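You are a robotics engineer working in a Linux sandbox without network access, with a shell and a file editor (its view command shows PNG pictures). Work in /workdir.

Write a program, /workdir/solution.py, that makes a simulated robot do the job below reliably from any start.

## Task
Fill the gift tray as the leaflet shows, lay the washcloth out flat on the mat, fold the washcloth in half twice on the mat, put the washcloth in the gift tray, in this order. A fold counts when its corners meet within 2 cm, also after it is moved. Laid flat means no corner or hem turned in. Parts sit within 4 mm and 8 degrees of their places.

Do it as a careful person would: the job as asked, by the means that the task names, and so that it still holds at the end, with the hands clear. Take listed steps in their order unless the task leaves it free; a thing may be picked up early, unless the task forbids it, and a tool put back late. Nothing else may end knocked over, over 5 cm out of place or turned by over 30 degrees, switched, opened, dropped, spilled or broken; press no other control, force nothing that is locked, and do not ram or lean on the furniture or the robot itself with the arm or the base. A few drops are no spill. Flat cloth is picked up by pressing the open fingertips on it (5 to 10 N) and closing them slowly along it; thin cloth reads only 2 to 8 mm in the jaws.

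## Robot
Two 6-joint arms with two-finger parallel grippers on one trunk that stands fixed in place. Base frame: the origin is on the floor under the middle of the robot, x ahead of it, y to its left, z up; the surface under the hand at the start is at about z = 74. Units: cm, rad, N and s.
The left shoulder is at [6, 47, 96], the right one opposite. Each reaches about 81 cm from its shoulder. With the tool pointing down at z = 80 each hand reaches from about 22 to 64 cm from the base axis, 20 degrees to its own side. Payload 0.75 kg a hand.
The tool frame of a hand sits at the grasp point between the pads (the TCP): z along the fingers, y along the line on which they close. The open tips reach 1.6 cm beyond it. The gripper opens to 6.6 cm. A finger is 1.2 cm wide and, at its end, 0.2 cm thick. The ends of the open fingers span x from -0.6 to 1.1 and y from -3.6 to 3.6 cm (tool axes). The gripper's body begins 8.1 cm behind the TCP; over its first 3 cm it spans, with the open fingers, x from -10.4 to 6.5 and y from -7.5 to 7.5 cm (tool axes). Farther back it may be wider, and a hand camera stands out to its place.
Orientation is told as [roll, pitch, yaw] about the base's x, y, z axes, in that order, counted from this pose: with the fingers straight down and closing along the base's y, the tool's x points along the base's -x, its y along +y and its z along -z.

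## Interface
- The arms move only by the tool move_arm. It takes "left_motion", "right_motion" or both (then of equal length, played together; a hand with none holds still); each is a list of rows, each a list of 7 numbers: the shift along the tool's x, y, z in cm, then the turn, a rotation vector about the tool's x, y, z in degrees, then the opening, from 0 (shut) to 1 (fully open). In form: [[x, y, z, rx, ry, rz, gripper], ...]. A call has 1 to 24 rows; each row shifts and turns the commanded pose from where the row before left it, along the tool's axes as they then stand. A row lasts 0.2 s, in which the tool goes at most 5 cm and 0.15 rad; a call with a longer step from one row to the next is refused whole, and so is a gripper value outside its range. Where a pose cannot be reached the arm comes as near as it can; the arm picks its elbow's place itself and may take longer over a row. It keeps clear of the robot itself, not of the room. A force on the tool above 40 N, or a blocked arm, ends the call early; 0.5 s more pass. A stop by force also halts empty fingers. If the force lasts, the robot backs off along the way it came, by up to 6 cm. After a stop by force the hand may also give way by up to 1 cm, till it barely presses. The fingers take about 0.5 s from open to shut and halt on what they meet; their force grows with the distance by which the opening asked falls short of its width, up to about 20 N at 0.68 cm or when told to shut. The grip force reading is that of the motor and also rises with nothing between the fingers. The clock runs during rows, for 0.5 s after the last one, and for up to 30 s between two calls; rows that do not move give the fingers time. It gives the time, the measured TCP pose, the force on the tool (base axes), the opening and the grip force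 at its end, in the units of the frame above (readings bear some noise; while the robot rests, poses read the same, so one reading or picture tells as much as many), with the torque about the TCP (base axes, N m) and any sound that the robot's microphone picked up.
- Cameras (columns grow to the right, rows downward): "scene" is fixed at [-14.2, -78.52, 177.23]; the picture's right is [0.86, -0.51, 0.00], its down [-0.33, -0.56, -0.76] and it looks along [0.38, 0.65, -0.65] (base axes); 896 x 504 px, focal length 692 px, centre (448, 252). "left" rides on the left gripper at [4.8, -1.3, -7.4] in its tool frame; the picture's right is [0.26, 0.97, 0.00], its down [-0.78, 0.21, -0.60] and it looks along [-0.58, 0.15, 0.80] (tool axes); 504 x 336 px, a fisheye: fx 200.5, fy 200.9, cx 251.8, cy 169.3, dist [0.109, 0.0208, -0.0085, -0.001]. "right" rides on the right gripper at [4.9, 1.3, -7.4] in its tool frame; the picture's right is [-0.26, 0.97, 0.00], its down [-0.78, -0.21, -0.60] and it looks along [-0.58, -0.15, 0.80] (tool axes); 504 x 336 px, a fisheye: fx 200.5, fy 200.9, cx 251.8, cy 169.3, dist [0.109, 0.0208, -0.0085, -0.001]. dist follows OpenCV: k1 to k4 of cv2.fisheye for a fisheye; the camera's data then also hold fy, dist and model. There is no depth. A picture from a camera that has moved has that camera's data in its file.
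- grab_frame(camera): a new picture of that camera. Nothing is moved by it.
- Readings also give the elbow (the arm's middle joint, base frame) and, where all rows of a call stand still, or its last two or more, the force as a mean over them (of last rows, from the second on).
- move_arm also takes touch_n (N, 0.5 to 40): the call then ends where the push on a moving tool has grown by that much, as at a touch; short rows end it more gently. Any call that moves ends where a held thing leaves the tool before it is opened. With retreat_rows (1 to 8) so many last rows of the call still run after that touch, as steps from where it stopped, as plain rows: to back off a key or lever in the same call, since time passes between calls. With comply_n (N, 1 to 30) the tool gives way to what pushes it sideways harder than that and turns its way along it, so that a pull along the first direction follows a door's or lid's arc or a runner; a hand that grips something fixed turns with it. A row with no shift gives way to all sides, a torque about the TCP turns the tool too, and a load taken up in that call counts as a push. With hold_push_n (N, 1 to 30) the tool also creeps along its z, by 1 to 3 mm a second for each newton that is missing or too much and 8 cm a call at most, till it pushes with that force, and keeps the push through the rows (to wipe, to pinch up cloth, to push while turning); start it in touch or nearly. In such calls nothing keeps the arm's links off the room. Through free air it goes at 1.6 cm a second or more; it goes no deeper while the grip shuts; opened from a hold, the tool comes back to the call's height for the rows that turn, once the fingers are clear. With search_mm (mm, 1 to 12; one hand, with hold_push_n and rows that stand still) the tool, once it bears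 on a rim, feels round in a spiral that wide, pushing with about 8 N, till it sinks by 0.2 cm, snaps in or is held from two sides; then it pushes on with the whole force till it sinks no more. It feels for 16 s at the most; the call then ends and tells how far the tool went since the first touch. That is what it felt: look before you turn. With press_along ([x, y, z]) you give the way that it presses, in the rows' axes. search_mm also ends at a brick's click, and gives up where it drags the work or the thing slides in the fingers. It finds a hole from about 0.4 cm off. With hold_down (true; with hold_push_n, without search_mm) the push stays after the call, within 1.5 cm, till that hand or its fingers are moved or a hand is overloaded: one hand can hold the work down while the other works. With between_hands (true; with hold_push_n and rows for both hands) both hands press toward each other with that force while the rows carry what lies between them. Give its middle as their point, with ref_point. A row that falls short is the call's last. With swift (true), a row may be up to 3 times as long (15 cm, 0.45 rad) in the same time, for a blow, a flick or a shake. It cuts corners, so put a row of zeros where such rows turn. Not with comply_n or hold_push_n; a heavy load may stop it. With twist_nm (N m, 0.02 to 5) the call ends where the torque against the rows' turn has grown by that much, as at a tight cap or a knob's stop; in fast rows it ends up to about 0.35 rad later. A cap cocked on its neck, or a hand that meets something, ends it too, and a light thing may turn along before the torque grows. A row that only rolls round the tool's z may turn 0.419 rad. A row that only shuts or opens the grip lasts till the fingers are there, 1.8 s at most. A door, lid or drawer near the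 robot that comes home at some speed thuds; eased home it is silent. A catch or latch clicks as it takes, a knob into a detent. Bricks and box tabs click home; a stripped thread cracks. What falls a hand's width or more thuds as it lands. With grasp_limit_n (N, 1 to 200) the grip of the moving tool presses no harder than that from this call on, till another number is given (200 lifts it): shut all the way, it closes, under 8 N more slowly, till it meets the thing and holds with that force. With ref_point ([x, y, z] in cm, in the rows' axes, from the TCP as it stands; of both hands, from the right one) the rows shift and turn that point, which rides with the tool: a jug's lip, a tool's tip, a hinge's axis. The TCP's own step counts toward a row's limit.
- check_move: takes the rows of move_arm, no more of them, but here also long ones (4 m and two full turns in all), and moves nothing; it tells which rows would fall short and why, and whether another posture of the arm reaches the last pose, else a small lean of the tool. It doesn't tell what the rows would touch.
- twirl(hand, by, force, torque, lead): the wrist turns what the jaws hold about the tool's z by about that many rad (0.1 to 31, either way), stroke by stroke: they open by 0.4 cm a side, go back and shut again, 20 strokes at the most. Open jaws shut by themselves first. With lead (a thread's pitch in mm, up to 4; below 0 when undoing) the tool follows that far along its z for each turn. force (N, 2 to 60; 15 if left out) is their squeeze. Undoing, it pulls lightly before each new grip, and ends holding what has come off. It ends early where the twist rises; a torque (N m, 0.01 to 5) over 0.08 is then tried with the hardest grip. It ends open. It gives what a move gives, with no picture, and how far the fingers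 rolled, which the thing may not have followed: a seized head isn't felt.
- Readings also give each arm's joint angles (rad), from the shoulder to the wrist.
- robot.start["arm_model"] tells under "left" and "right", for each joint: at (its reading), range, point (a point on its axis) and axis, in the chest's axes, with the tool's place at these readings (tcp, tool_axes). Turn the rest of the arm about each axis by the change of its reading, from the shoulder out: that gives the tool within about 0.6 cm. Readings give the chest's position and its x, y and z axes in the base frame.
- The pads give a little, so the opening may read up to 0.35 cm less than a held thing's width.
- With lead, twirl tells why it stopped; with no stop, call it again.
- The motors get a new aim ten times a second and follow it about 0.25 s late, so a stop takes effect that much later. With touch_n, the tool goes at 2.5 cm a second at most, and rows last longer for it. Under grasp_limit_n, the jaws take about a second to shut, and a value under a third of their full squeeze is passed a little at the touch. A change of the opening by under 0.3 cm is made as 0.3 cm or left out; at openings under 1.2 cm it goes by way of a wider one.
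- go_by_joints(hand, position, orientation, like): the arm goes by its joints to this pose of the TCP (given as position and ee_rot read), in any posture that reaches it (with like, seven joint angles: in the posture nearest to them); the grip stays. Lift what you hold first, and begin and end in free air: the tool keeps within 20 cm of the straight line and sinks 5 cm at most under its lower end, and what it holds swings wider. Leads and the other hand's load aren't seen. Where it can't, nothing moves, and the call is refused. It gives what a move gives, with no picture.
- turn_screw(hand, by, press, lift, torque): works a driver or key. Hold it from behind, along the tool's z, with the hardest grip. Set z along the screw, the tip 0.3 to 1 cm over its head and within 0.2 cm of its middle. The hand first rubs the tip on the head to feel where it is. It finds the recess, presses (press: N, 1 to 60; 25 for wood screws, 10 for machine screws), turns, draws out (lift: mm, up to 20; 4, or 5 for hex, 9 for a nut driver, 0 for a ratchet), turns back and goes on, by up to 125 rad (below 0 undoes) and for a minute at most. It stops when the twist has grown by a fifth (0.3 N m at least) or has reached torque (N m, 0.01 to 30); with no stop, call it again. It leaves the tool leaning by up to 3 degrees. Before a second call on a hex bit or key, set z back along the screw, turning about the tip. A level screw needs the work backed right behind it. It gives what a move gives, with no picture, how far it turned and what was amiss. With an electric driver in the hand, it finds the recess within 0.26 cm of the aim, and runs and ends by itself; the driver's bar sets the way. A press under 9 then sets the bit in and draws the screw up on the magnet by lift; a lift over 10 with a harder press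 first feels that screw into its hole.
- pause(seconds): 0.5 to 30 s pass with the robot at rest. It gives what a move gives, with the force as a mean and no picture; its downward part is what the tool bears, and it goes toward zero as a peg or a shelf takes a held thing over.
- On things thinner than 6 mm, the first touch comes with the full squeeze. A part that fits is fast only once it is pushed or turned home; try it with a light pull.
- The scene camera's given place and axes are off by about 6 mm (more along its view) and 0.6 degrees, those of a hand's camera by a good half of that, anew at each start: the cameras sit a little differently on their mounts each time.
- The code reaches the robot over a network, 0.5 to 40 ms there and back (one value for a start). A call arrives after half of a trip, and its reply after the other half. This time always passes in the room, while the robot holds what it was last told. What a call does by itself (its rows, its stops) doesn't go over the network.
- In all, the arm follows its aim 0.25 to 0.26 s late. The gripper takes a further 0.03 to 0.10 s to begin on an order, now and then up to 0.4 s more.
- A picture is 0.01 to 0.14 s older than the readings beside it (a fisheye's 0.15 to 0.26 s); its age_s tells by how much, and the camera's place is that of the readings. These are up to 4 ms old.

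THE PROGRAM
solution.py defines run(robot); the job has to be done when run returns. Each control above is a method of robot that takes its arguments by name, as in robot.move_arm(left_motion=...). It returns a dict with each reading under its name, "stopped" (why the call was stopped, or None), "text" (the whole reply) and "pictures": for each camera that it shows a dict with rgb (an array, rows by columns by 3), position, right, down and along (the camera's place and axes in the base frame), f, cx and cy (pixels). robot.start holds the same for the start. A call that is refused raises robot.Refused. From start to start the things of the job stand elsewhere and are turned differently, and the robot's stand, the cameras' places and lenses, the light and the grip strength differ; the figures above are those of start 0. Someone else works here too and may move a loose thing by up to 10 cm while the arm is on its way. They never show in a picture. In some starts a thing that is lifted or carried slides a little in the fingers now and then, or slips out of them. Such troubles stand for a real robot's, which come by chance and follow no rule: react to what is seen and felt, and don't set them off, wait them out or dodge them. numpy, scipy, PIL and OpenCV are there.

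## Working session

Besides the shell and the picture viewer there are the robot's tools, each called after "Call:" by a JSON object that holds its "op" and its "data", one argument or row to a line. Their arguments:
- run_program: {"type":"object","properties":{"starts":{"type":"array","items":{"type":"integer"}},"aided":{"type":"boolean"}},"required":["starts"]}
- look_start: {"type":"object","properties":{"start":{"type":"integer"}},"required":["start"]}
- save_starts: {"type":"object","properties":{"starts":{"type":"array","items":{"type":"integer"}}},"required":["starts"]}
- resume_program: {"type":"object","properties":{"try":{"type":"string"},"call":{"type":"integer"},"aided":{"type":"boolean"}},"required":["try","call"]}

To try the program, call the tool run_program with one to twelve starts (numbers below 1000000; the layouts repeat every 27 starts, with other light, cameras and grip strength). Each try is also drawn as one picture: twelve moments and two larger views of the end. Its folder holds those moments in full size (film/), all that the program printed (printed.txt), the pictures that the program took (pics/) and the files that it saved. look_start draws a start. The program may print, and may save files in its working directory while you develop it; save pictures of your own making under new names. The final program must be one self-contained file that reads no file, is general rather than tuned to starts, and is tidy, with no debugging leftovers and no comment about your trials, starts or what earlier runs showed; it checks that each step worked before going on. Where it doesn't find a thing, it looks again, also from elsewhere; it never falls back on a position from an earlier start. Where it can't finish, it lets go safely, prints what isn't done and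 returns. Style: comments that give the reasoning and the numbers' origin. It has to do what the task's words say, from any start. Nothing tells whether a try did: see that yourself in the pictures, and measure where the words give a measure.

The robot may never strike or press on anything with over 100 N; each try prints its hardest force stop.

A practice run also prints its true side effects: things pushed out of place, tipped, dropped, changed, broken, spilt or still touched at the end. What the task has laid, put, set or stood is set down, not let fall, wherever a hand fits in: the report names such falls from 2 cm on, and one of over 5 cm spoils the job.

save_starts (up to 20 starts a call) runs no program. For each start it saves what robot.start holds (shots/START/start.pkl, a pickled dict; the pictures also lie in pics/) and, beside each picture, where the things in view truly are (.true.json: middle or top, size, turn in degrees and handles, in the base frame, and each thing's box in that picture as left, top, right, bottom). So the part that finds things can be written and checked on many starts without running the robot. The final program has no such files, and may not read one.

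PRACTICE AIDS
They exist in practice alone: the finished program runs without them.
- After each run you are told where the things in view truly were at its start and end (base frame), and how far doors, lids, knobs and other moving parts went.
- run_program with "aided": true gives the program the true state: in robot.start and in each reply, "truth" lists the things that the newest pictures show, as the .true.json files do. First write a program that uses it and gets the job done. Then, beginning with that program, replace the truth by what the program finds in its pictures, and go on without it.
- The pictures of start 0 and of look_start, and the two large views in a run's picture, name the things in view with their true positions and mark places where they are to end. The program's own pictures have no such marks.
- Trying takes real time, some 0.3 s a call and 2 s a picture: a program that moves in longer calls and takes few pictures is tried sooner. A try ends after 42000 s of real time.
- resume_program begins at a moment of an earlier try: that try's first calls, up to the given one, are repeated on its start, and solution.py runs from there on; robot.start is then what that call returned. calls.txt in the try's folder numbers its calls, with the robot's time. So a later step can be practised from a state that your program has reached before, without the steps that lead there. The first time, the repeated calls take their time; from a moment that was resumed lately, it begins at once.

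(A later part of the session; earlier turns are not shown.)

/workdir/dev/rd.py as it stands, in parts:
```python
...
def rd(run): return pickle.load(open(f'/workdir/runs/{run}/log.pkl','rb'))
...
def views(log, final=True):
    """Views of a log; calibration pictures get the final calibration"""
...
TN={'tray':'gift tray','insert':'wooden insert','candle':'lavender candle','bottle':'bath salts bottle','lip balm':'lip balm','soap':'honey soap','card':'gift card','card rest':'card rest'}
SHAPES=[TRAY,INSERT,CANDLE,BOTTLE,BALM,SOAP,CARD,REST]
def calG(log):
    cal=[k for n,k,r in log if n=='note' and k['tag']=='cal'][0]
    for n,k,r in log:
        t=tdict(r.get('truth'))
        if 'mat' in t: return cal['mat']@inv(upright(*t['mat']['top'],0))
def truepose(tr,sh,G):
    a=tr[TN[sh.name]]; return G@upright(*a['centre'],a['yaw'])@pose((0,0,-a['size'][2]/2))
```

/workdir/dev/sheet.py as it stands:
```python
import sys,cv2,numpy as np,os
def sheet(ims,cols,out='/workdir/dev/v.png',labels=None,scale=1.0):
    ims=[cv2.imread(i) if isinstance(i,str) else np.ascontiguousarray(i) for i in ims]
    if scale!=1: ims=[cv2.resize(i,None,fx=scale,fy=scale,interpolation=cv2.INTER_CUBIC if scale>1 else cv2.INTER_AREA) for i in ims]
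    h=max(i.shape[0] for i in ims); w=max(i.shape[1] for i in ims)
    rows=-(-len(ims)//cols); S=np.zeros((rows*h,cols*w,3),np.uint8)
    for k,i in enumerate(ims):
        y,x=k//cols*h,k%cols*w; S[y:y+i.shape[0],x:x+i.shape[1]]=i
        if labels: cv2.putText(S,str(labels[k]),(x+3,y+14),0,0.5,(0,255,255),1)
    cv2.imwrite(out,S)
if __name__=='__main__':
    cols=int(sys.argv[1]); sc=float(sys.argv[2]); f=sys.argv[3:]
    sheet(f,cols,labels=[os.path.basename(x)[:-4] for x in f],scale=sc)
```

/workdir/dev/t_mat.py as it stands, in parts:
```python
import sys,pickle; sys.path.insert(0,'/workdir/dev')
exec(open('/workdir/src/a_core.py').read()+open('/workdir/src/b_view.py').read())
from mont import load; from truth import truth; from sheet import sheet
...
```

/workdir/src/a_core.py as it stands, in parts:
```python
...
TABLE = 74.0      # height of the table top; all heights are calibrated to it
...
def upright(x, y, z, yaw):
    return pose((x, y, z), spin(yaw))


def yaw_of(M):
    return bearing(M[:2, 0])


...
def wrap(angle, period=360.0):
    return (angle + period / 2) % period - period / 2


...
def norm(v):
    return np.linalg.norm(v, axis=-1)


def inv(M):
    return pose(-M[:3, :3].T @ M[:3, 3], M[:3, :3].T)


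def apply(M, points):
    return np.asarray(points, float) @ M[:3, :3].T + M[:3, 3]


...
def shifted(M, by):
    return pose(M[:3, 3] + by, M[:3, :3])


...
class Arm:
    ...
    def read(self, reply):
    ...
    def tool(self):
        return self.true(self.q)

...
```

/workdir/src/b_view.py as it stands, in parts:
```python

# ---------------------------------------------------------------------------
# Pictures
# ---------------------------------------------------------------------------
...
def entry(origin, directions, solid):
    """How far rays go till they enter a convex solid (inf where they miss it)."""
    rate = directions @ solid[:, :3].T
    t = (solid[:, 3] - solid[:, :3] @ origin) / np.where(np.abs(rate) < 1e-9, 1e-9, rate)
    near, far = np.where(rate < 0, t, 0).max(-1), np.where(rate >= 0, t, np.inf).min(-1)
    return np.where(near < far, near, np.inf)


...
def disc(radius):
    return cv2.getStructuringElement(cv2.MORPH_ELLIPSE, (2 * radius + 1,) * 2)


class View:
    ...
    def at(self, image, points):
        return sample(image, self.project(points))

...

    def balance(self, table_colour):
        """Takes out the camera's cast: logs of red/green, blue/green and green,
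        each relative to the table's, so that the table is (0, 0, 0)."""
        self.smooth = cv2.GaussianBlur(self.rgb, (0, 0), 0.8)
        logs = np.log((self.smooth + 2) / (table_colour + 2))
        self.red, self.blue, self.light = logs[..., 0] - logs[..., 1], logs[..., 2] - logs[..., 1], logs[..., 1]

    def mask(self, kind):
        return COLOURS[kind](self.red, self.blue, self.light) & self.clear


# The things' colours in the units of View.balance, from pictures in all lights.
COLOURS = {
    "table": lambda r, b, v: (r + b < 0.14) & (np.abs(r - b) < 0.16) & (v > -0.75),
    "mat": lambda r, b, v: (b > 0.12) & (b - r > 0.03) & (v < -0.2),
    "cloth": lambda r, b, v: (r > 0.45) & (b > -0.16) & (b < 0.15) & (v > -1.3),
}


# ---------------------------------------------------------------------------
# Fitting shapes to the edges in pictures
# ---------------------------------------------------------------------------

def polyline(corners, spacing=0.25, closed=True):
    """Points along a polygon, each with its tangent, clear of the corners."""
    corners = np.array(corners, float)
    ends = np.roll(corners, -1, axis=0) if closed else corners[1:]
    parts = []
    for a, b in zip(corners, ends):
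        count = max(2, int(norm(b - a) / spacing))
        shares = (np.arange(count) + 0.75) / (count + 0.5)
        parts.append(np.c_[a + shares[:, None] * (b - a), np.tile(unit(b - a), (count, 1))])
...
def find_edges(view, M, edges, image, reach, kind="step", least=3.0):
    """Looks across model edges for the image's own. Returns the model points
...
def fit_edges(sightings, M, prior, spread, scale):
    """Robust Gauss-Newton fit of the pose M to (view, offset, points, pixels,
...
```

View /workdir/dev/v.png

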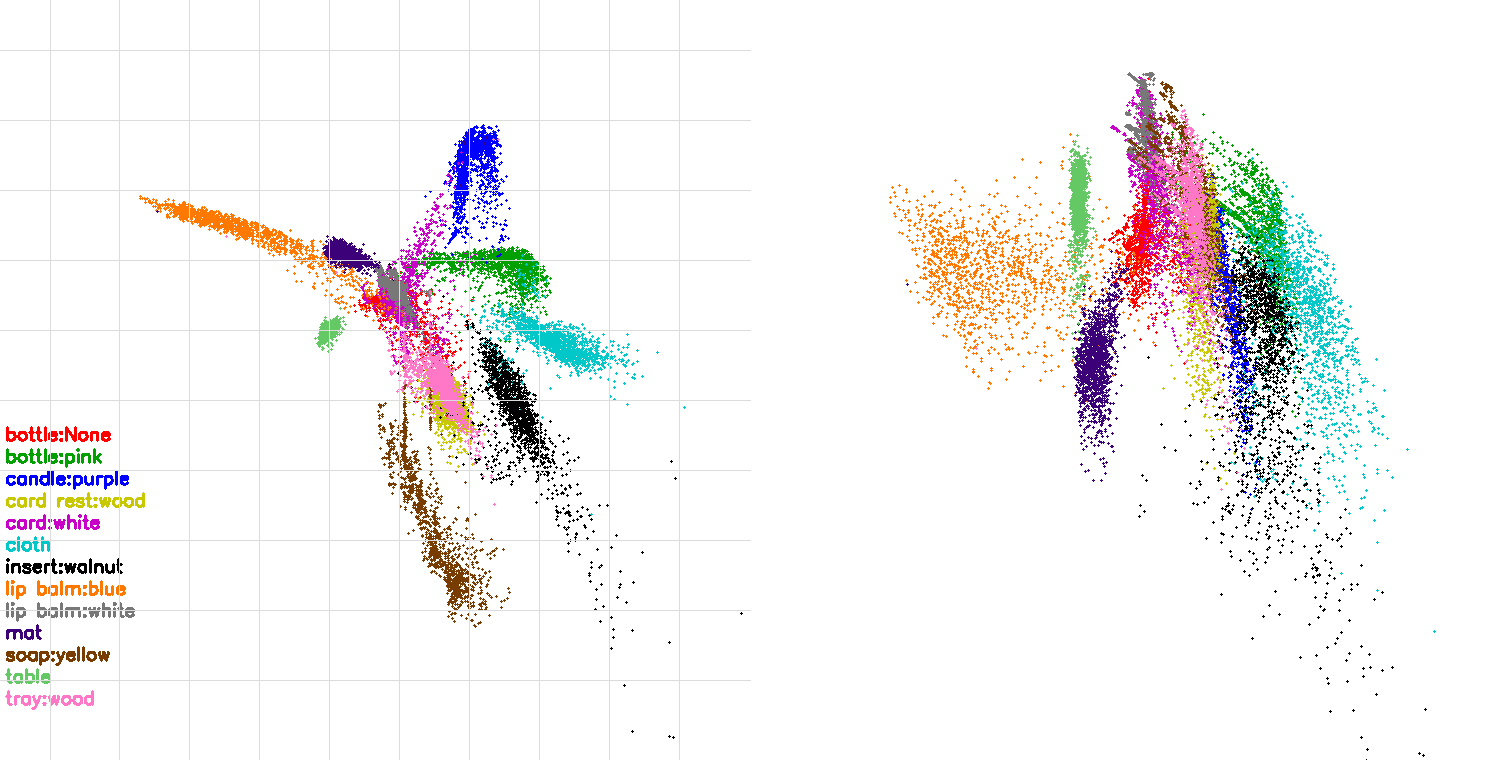

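```bash
cd /workdir && python3 - <<'E'
s=open('src/b_view.py').read()
a=s.index('    def balance(self'); b=s.index('# ---------------------------------------------------------------------------\n# Fitting shapes')
s=s[:a]+'''    def balance(self, table_colour):
        """Takes out the camera's cast by the table's colour. In logs of red/green and
        blue/green, grey then lies at (0.18, 0.12) and each colour on a ray from it."""
        self.smooth = cv2.GaussianBlur(self.rgb, (0, 0), 0.8)
        logs = np.log((self.smooth + 2) / (table_colour + 2))
        red, blue = logs[..., 0] - logs[..., 1] - 0.18, logs[..., 2] - logs[..., 1] - 0.12
        self.hue, self.chroma, self.light = np.degrees(np.arctan2(blue, red)), np.hypot(red, blue), logs[..., 1]

    def mask(self, colour):
        hue, spread, weakest, strongest, darkest, lightest = COLOURS[colour]
        return ((np.abs(wrap(self.hue - hue)) <= spread) & (self.chroma >= weakest) & (self.chroma < strongest)
                & (self.light > darkest) & (self.light < lightest) & self.clear)


# Hue and its spread, then the ranges of chroma and of light (log, against the
# table), measured on the things in bright and dim light.
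COLOURS = {
    "table": (-146, 30, 0.11, 0.4, -0.75, 9),
    "mat": (140, 35, 0.05, 0.4, -9, -0.2),
    "cloth": (-18, 14, 0.24, 9, -1.5, 9),
    "walnut": (-43, 10, 0.26, 9, -1.9, 0),
    "wood": (-67, 15, 0.1, 0.5, -1.0, 9),
    "yellow": (-86, 16, 0.36, 9, -0.8, 9),
    "purple": (58, 16, 0.18, 9, -1.2, 9),
    "pink": (15, 18, 0.13, 9, -0.8, 9),
    "blue": (160, 16, 0.25, 9, -0.9, 9),
    "white": (0, 180, 0, 0.1, -0.35, 9),
}


'''+s[b:]
open('src/b_view.py','w').write(s)
E
cat > src/d_things.py <<'E'


# ---------------------------------------------------------------------------
# Finding things: their colours give a rough pose, their edges the exact one
# ---------------------------------------------------------------------------

class Thing:
    """A shape with what is known of its place; `grip` is its pose in a holder's tool."""

    def __init__(self, shape):
        self.shape, self.name = shape, shape.name
        self.place = self.holder = self.grip = None

    @property
    def pose(self):
        return self.place if self.holder is None else self.holder.tool @ self.grip

    @property
    def middle(self):
        return apply(self.pose, self.shape.middle)

    @property
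    def points(self):
        return apply(self.pose, self.shape.points)


def level_grid(low, high, step, z):
    xs, ys = (np.arange(a, b + step / 2, step) for a, b in zip(low, high))
    return np.stack([*np.meshgrid(xs, ys, indexing="ij"), np.full((len(xs), len(ys)), z)], -1)


def votes(view, colour):
    """For a colour 1, for the bare ground -1, and less against for what may hide it."""
    ground = view.mask("table") | view.mask("mat")
    return np.select([view.mask(colour), ground, view.clear], [1.0, -1.0, -0.4], 0.0)


def candidates(shape, views, area):
    """The likeliest places in an area: spots of the thing's colour and size."""
    part = shape.parts[0]
    grid = level_grid(*area, 0.5, TABLE + part.points[:, 2].mean())
    seen = sum(view.at(view.clear, grid) for view in views)
    plan = sum(view.at(view.mask(part.colour), grid) for view in views) / (seen + 0.5)
    sigma = np.sqrt(shape.size[0] * shape.size[1]) / 3 / 0.5
    blurred = [cv2.GaussianBlur(plan, (0, 0), k * sigma, borderType=cv2.BORDER_CONSTANT) for k in (1, 2.5)]
    score = blurred[0] - blurred[1]
    peaks = (score == cv2.dilate(score, disc(6))) & (score > max(0.01, 0.4 * score.max()))
    return grid[peaks][np.argsort(-score[peaks])[:3]]


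def match(shape, stance, views, centre, radius, yaws, floor):
    """Slides the thing's silhouettes, with a border that counts against, over the
    views' votes. Returns the best agreement (1 at most) and its pose."""
    step = np.clip(shape.size.max() / 40, 0.15, 0.3)
    level = floor + apply(stance, shape.middle)[2]
    half = int((norm(shape.size[:2]) / 2 + shape.size[2] + 1) / step)
    slack = int(radius / step)
    grid = level_grid(centre[:2] - (half + slack) * step, centre[:2] + (half + slack) * step, step, level)
    colours = {part.colour for part in shape.parts} - {None}
    plans = {(view, colour): view.at(votes(view, colour), grid) for view in views for colour in colours}
    best = (-np.inf, None)
    for yaw in yaws:
        M = upright(*centre[:2], floor, yaw) @ stance
        agreement = weight = 0.0
        for (view, colour), plan in plans.items():
            inside = np.zeros((2 * half + 1,) * 2, np.uint8)
            for part in shape.parts:
                if part.colour == colour:
                    rays = apply(M, part.corners) - view.eye
                    cast = view.eye + rays * ((level - view.eye[2]) / np.minimum(rays[:, 2:], -1.0))
                    cells = ((cast[:, :2] - centre[:2]) / step + half)[:, ::-1]
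                    cv2.fillConvexPoly(inside, cv2.convexHull(np.int32(cells * 16)), 1, shift=4)
            template = 2 * np.float32(inside) - cv2.dilate(inside, disc(4))
            agreement = agreement + cv2.matchTemplate(plan, template, cv2.TM_CCORR)
            weight = weight + cv2.matchTemplate(np.float32(plan != 0), np.abs(template), cv2.TM_CCORR)
        # Half a silhouette is added, so that a glimpse cannot score high.
        score = agreement / (weight + 0.5 * np.abs(template).sum() + 1)
        cell = np.unravel_index(score.argmax(), score.shape)
        if score[cell] > best[0]:
            best = (score[cell], shifted(M, np.r_[(np.array(cell) - slack) * step, 0]))
    return best


def visible_edges(shape, M, view, others):
    """The edges that no part of the thing itself, or of another, hides from a view."""
    edges = shape.edges(apply(inv(M), view.eye))
    points = apply(M, edges[:, :3])
    shown = view.at(view.clear, points) > 0.5
    for other, place in [(shape, M)] + [(thing.shape, thing.pose) for thing in others]:
        eye = apply(inv(place), view.eye)
        rays = apply(inv(place), points) - eye
        for part in other.parts:
            # Its own parts are shrunk, or they would hide their edges; others grow by their error.
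            margin = -0.03 if other is shape else 0.08
            shown &= entry(eye, rays, part.solid + [0, 0, 0, margin]) > 1
    return edges[shown]


# How far a pose may be from the guess (cm and rad): resting on a support, in level
# axes, and held in the jaws, in the tool's axes, where it can slide and swivel.
RESTING = (1.0, 1.0, 0.2, 0.01, 0.01, 0.1)
HELD = (0.5, 0.1, 0.5, 0.015, 0.1, 0.02)


def fit_shape(shape, guess, views, others, reach=5.0, spread=RESTING, axes=None):
    """Fits a shape to the edges in views, from up to `reach` pixels away. Returns
    its pose, the share of its edge points that agree and their number."""
    frame = pose(apply(guess, shape.middle)) if axes is None else axes
    in_frame, change = inv(frame) @ guess, np.eye(4)
    for reach in np.geomspace(reach, 1.5, 4):
        M, sightings, total = frame @ change @ in_frame, [], 0
        for view in views:
            edges = visible_edges(shape, M, view, others)
            points, pixels, normals = find_edges(view, M, edges, view.smooth, reach, least=7.0)
            sightings.append((view, frame, apply(in_frame, points), pixels, normals))
            total += len(edges)
        change, miss, _ = fit_edges(sightings, change, np.eye(4), spread, reach / 3)
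    agreeing = (np.abs(miss) < 0.8).sum()
    return frame @ change @ in_frame, agreeing / (total + 10), agreeing


def facing(view, point, within=60.0):
    return norm(point - view.eye) < within and view.at(view.lens, np.array([point]))[0] > 0.5


def search(shape, views, others, area, floor=TABLE + 0.25):
    """The pose of a shape somewhere in an area (lowest and highest x, y), or None."""
    found = []
    for centre in candidates(shape, views, area):
        near = sorted((view for view in views if facing(view, centre)), key=lambda view: norm(view.eye - centre))[:4]
        for stance in shape.stances if near else []:
            standing = abs(stance[2, 2]) > 0.9
            turns = 180 if standing or shape.period else 360
            yaws = [0] if standing and not shape.period else np.arange(0, turns, 15)
            found.append((*match(shape, stance, near, centre, 2 + shape.size.max() / 4, yaws, floor), stance, near))
    if not found:
        return None
    _, M, stance, near = max(found, key=lambda hit: hit[0])
    base = M @ inv(stance)
    yaws = yaw_of(base) + np.arange(-9, 10, 1.5) * (shape.period > 0 or abs(stance[2, 2]) < 0.9)
    agreement, M = match(shape, stance, near, base[:3, 3], 1.5, np.unique(yaws), floor)
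    # The silhouette is the same after half a turn; inner edges tell which is right.
    fits = [fit_shape(shape, M @ upright(0, 0, 0, turn), near, others) for turn in range(0, max(shape.period, 1), 180)]
    M, share, _ = max(fits, key=lambda fit: fit[1])
    search.last = (agreement, share)
    return M if agreement > 0.3 and share > 0.35 else None
E
cat > dev/t_find.py <<'E'
exec(open('/workdir/dev/rd.py').read())
runs=sys.argv[1:] or ['005_start0','005_start3','008_start3','008_start7']+[f'007_start{s}' for s in (1,2,13,16,18,20,22,26,4,24)]
for run in runs:
    log=rd(run); G=calG(log); V=views(log); tr=V[11].truth; V=V[12:28] if '005' in run else V[:12]; o=[]
    for sh in SHAPES:
        if sh is CARD or TN[sh.name] not in tr: continue
        t0=time.time(); search.last=(0,0); M=search(sh,V,[],((19,-66),(66,58))); T=truepose(tr,sh,G)
        if M is None: o.append(f'{sh.name[:4]} NONE {np.round(search.last,2)}'); continue
        e=apply(M,sh.middle)-apply(T,sh.middle); a=wrap(yaw_of(M)-yaw_of(T),sh.period) if sh.period else 0
        o.append(f'{sh.name[:4]} {e[0]:.1f},{e[1]:.1f},{e[2]:.1f} {a:.0f}d{"" if M[2,2]>.9 else " LYING"} {search.last[0]:.2f}/{search.last[1]:.2f}'+(f' {time.time()-t0:.1f}s' if run==runs[0] else ''))
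    print(run[-7:],' | '.join(o))
E
cat dev/t_cal.py; python3 dev/t_find.py
```

```text
exec(open('/workdir/dev/rd.py').read())
np.set_printoptions(precision=1)
for run in sys.argv[1:]:
    log=rd(run); V=views(log,False)[:12]; arms=[V[0].arm,V[1].arm]
    for a in arms: a.errors=np.zeros(18)
    S=[];mat=None;o=''
    for v in V:
        v.camera=v.arm.true(v.q)@v.arm.mount(); g=sight_mat(v,mat); o+='.' if g else 'X'
        if g: S.append(g); mat,m=adjust(arms,S,v.camera@g[2] if mat is None else mat)
    print(run,o,mat[:2,3]-V[0].truth['mat']['top'][:2] if 'mat' in V[0].truth else '',m, max(np.abs(a.errors/ERROR_SPREAD).max() for a in arms).round(1))
_start0 tray 0.0,0.0,-0.1 -0d 0.64/0.95 0.4s | inse -0.0,0.1,0.0 0d 0.64/0.82 0.4s | cand -0.0,0.1,-0.1 0d 0.58/0.86 0.4s | bott NONE [0.27 0.82] | lip  0.0,0.1,-0.1 0d 0.31/0.82 0.7s | soap 0.0,0.0,-0.2 0d 0.57/0.71 0.7s | card 0.0,0.2,0.1 0d 0.54/0.78 0.5s
_start3 tray 0.1,0.1,0.0 0d 0.60/0.93 | inse -0.1,0.0,0.1 -0d 0.64/0.91 | cand 0.0,0.1,-0.1 0d 0.58/0.84 | bott NONE [0.22 0.84] | lip  0.1,0.1,0.0 0d 0.32/0.72 | soap 0.1,0.1,-0.1 0d 0.43/0.76 | card -0.0,-0.1,0.0 0d 0.48/0.73
_start3 tray 0.1,0.0,-0.0 0d 0.63/0.89 | inse -0.0,0.0,-0.0 -0d 0.50/0.92 | cand -0.0,0.0,-0.1 0d 0.53/0.83 | bott NONE [0.25 0.8 ] | lip  0.0,0.1,-0.1 0d 0.30/0.86 | soap 0.0,0.0,-0.1 1d 0.57/0.84 | card -0.0,-0.0,-0.1 0d 0.58/0.73
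_start7 tray 0.1,0.1,-0.1 -0d 0.54/0.84 | inse -0.0,0.0,-0.1 0d 0.58/0.85 | cand -0.0,0.1,-0.2 0d 0.46/0.89 | bott NONE [0.19 0.8 ] | lip  NONE [0.17 0.62] | soap 0.0,-0.1,-0.2 -0d 0.46/0.71 | card 0.0,-0.0,-0.1 -0d 0.55/0.70
_start1 tray 0.0,0.0,-0.0 0d 0.62/0.91 | inse -0.0,-0.0,-0.1 -0d 0.54/0.90 | cand 0.1,0.0,-0.2 0d 0.60/0.76 | bott NONE [0.2  0.76] | lip  0.0,0.1,-0.1 0d 0.36/0.84 | soap -0.0,0.1,-0.1 1d 0.61/0.73 | card -0.0,0.0,-0.0 -0d 0.66/0.83
_start2 tray 0.0,0.1,-0.1 0d 0.59/0.82 | inse -0.0,0.0,-0.0 0d 0.47/0.95 | cand 0.2,-0.1,-0.3 0d 0.57/0.83 | bott 1.5,-1.9,-2.4 0d LYING 0.33/0.39 | lip  -0.0,0.1,-0.2 0d 0.38/0.84 | soap 0.1,-0.1,-0.4 0d 0.64/0.63 | card -4.9,-75.7,-0.2 5d 0.51/0.48
start13 tray 0.0,0.1,-0.0 0d 0.56/0.85 | inse -0.1,0.0,-0.1 0d 0.55/0.95 | cand 0.3,-0.1,-0.3 0d 0.55/0.79 | bott 0.0,0.1,-0.1 0d 0.36/0.75 | lip  0.1,0.1,-0.1 0d 0.42/0.83 | soap 0.3,-0.1,-0.3 -2d 0.65/0.76 | card -0.1,0.1,-0.1 0d 0.57/0.73
start16 tray 0.1,0.0,-0.0 -0d 0.58/0.84 | inse -0.0,0.1,0.0 -0d 0.58/0.91 | cand 0.0,0.1,-0.1 0d 0.59/0.81 | bott 0.0,0.1,-0.1 0d 0.32/0.80 | lip  -0.1,0.1,-0.1 0d 0.37/0.88 | soap -0.0,0.1,-0.1 -0d 0.63/0.80 | card -0.0,-0.0,0.1 -1d 0.56/0.76
start18 tray -0.0,0.1,-0.0 -1d 0.56/0.93 | inse -0.0,-0.1,-0.0 0d 0.47/0.97 | cand -0.1,0.1,-0.0 0d 0.58/0.82 | bott 0.8,-1.1,-2.2 0d LYING 0.38/0.42 | lip  -0.0,0.1,-0.0 0d 0.35/0.93 | soap -0.3,0.4,-0.2 -79d LYING 0.52/0.60 | card -0.1,0.0,0.0 0d 0.63/0.78
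start20 tray 0.1,0.1,-0.0 0d 0.52/0.79 | inse -0.0,0.0,-0.0 -0d 0.48/0.92 | cand 0.0,0.1,-0.2 0d 0.59/0.84 | bott -0.0,0.1,-0.1 0d 0.42/0.76 | lip  0.0,0.1,-0.1 0d 0.36/0.82 | soap -0.0,0.2,-0.2 1d 0.66/0.72 | card 21.4,-60.7,0.1 33d 0.52/0.51
start22 tray 0.0,0.1,-0.1 0d 0.53/0.90 | inse -0.0,-0.0,0.0 0d 0.50/0.91 | cand -0.0,0.1,-0.1 0d 0.57/0.87 | bott NONE [0.2  0.36] | lip  -0.0,0.1,-0.0 0d 0.35/0.80 | soap 0.0,0.1,-0.2 1d 0.45/0.76 | card 0.0,0.0,0.0 -0d 0.52/0.79
start26 tray -0.0,0.0,-0.0 0d 0.41/0.84 | inse -0.0,-0.0,-0.0 -0d 0.46/0.86 | cand -0.0,0.1,-0.1 0d 0.57/0.87 | bott NONE [0.19 0.8 ] | lip  -0.0,0.1,-0.0 0d 0.36/0.83 | soap 0.0,-0.0,-0.1 1d 0.64/0.82 | card 0.0,0.0,-0.0 -0d 0.51/0.75
_start4 tray -0.1,0.0,0.0 0d 0.51/0.81 | inse -0.0,-0.0,-0.0 -0d 0.57/0.96 | cand 0.0,0.1,-0.1 0d 0.59/0.78 | bott 2.3,-1.0,-2.2 0d LYING 0.32/0.38 | lip  0.0,0.1,-0.1 0d 0.37/0.81 | soap -0.0,0.0,-0.1 -1d 0.65/0.73 | card -0.1,-0.1,0.0 -0d 0.55/0.79
start24 tray 0.1,0.1,-0.0 0d 0.55/0.74 | inse -0.0,-0.0,-0.0 0d 0.59/0.96 | cand 0.0,0.0,-0.2 0d 0.53/0.80 | bott 0.1,0.1,-0.1 0d 0.40/0.77 | lip  0.0,0.1,-0.2 0d 0.38/0.84 | soap 0.0,0.1,-0.2 -1d 0.48/0.75 | card 0.0,0.0,-0.0 1d 0.55/0.73
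```

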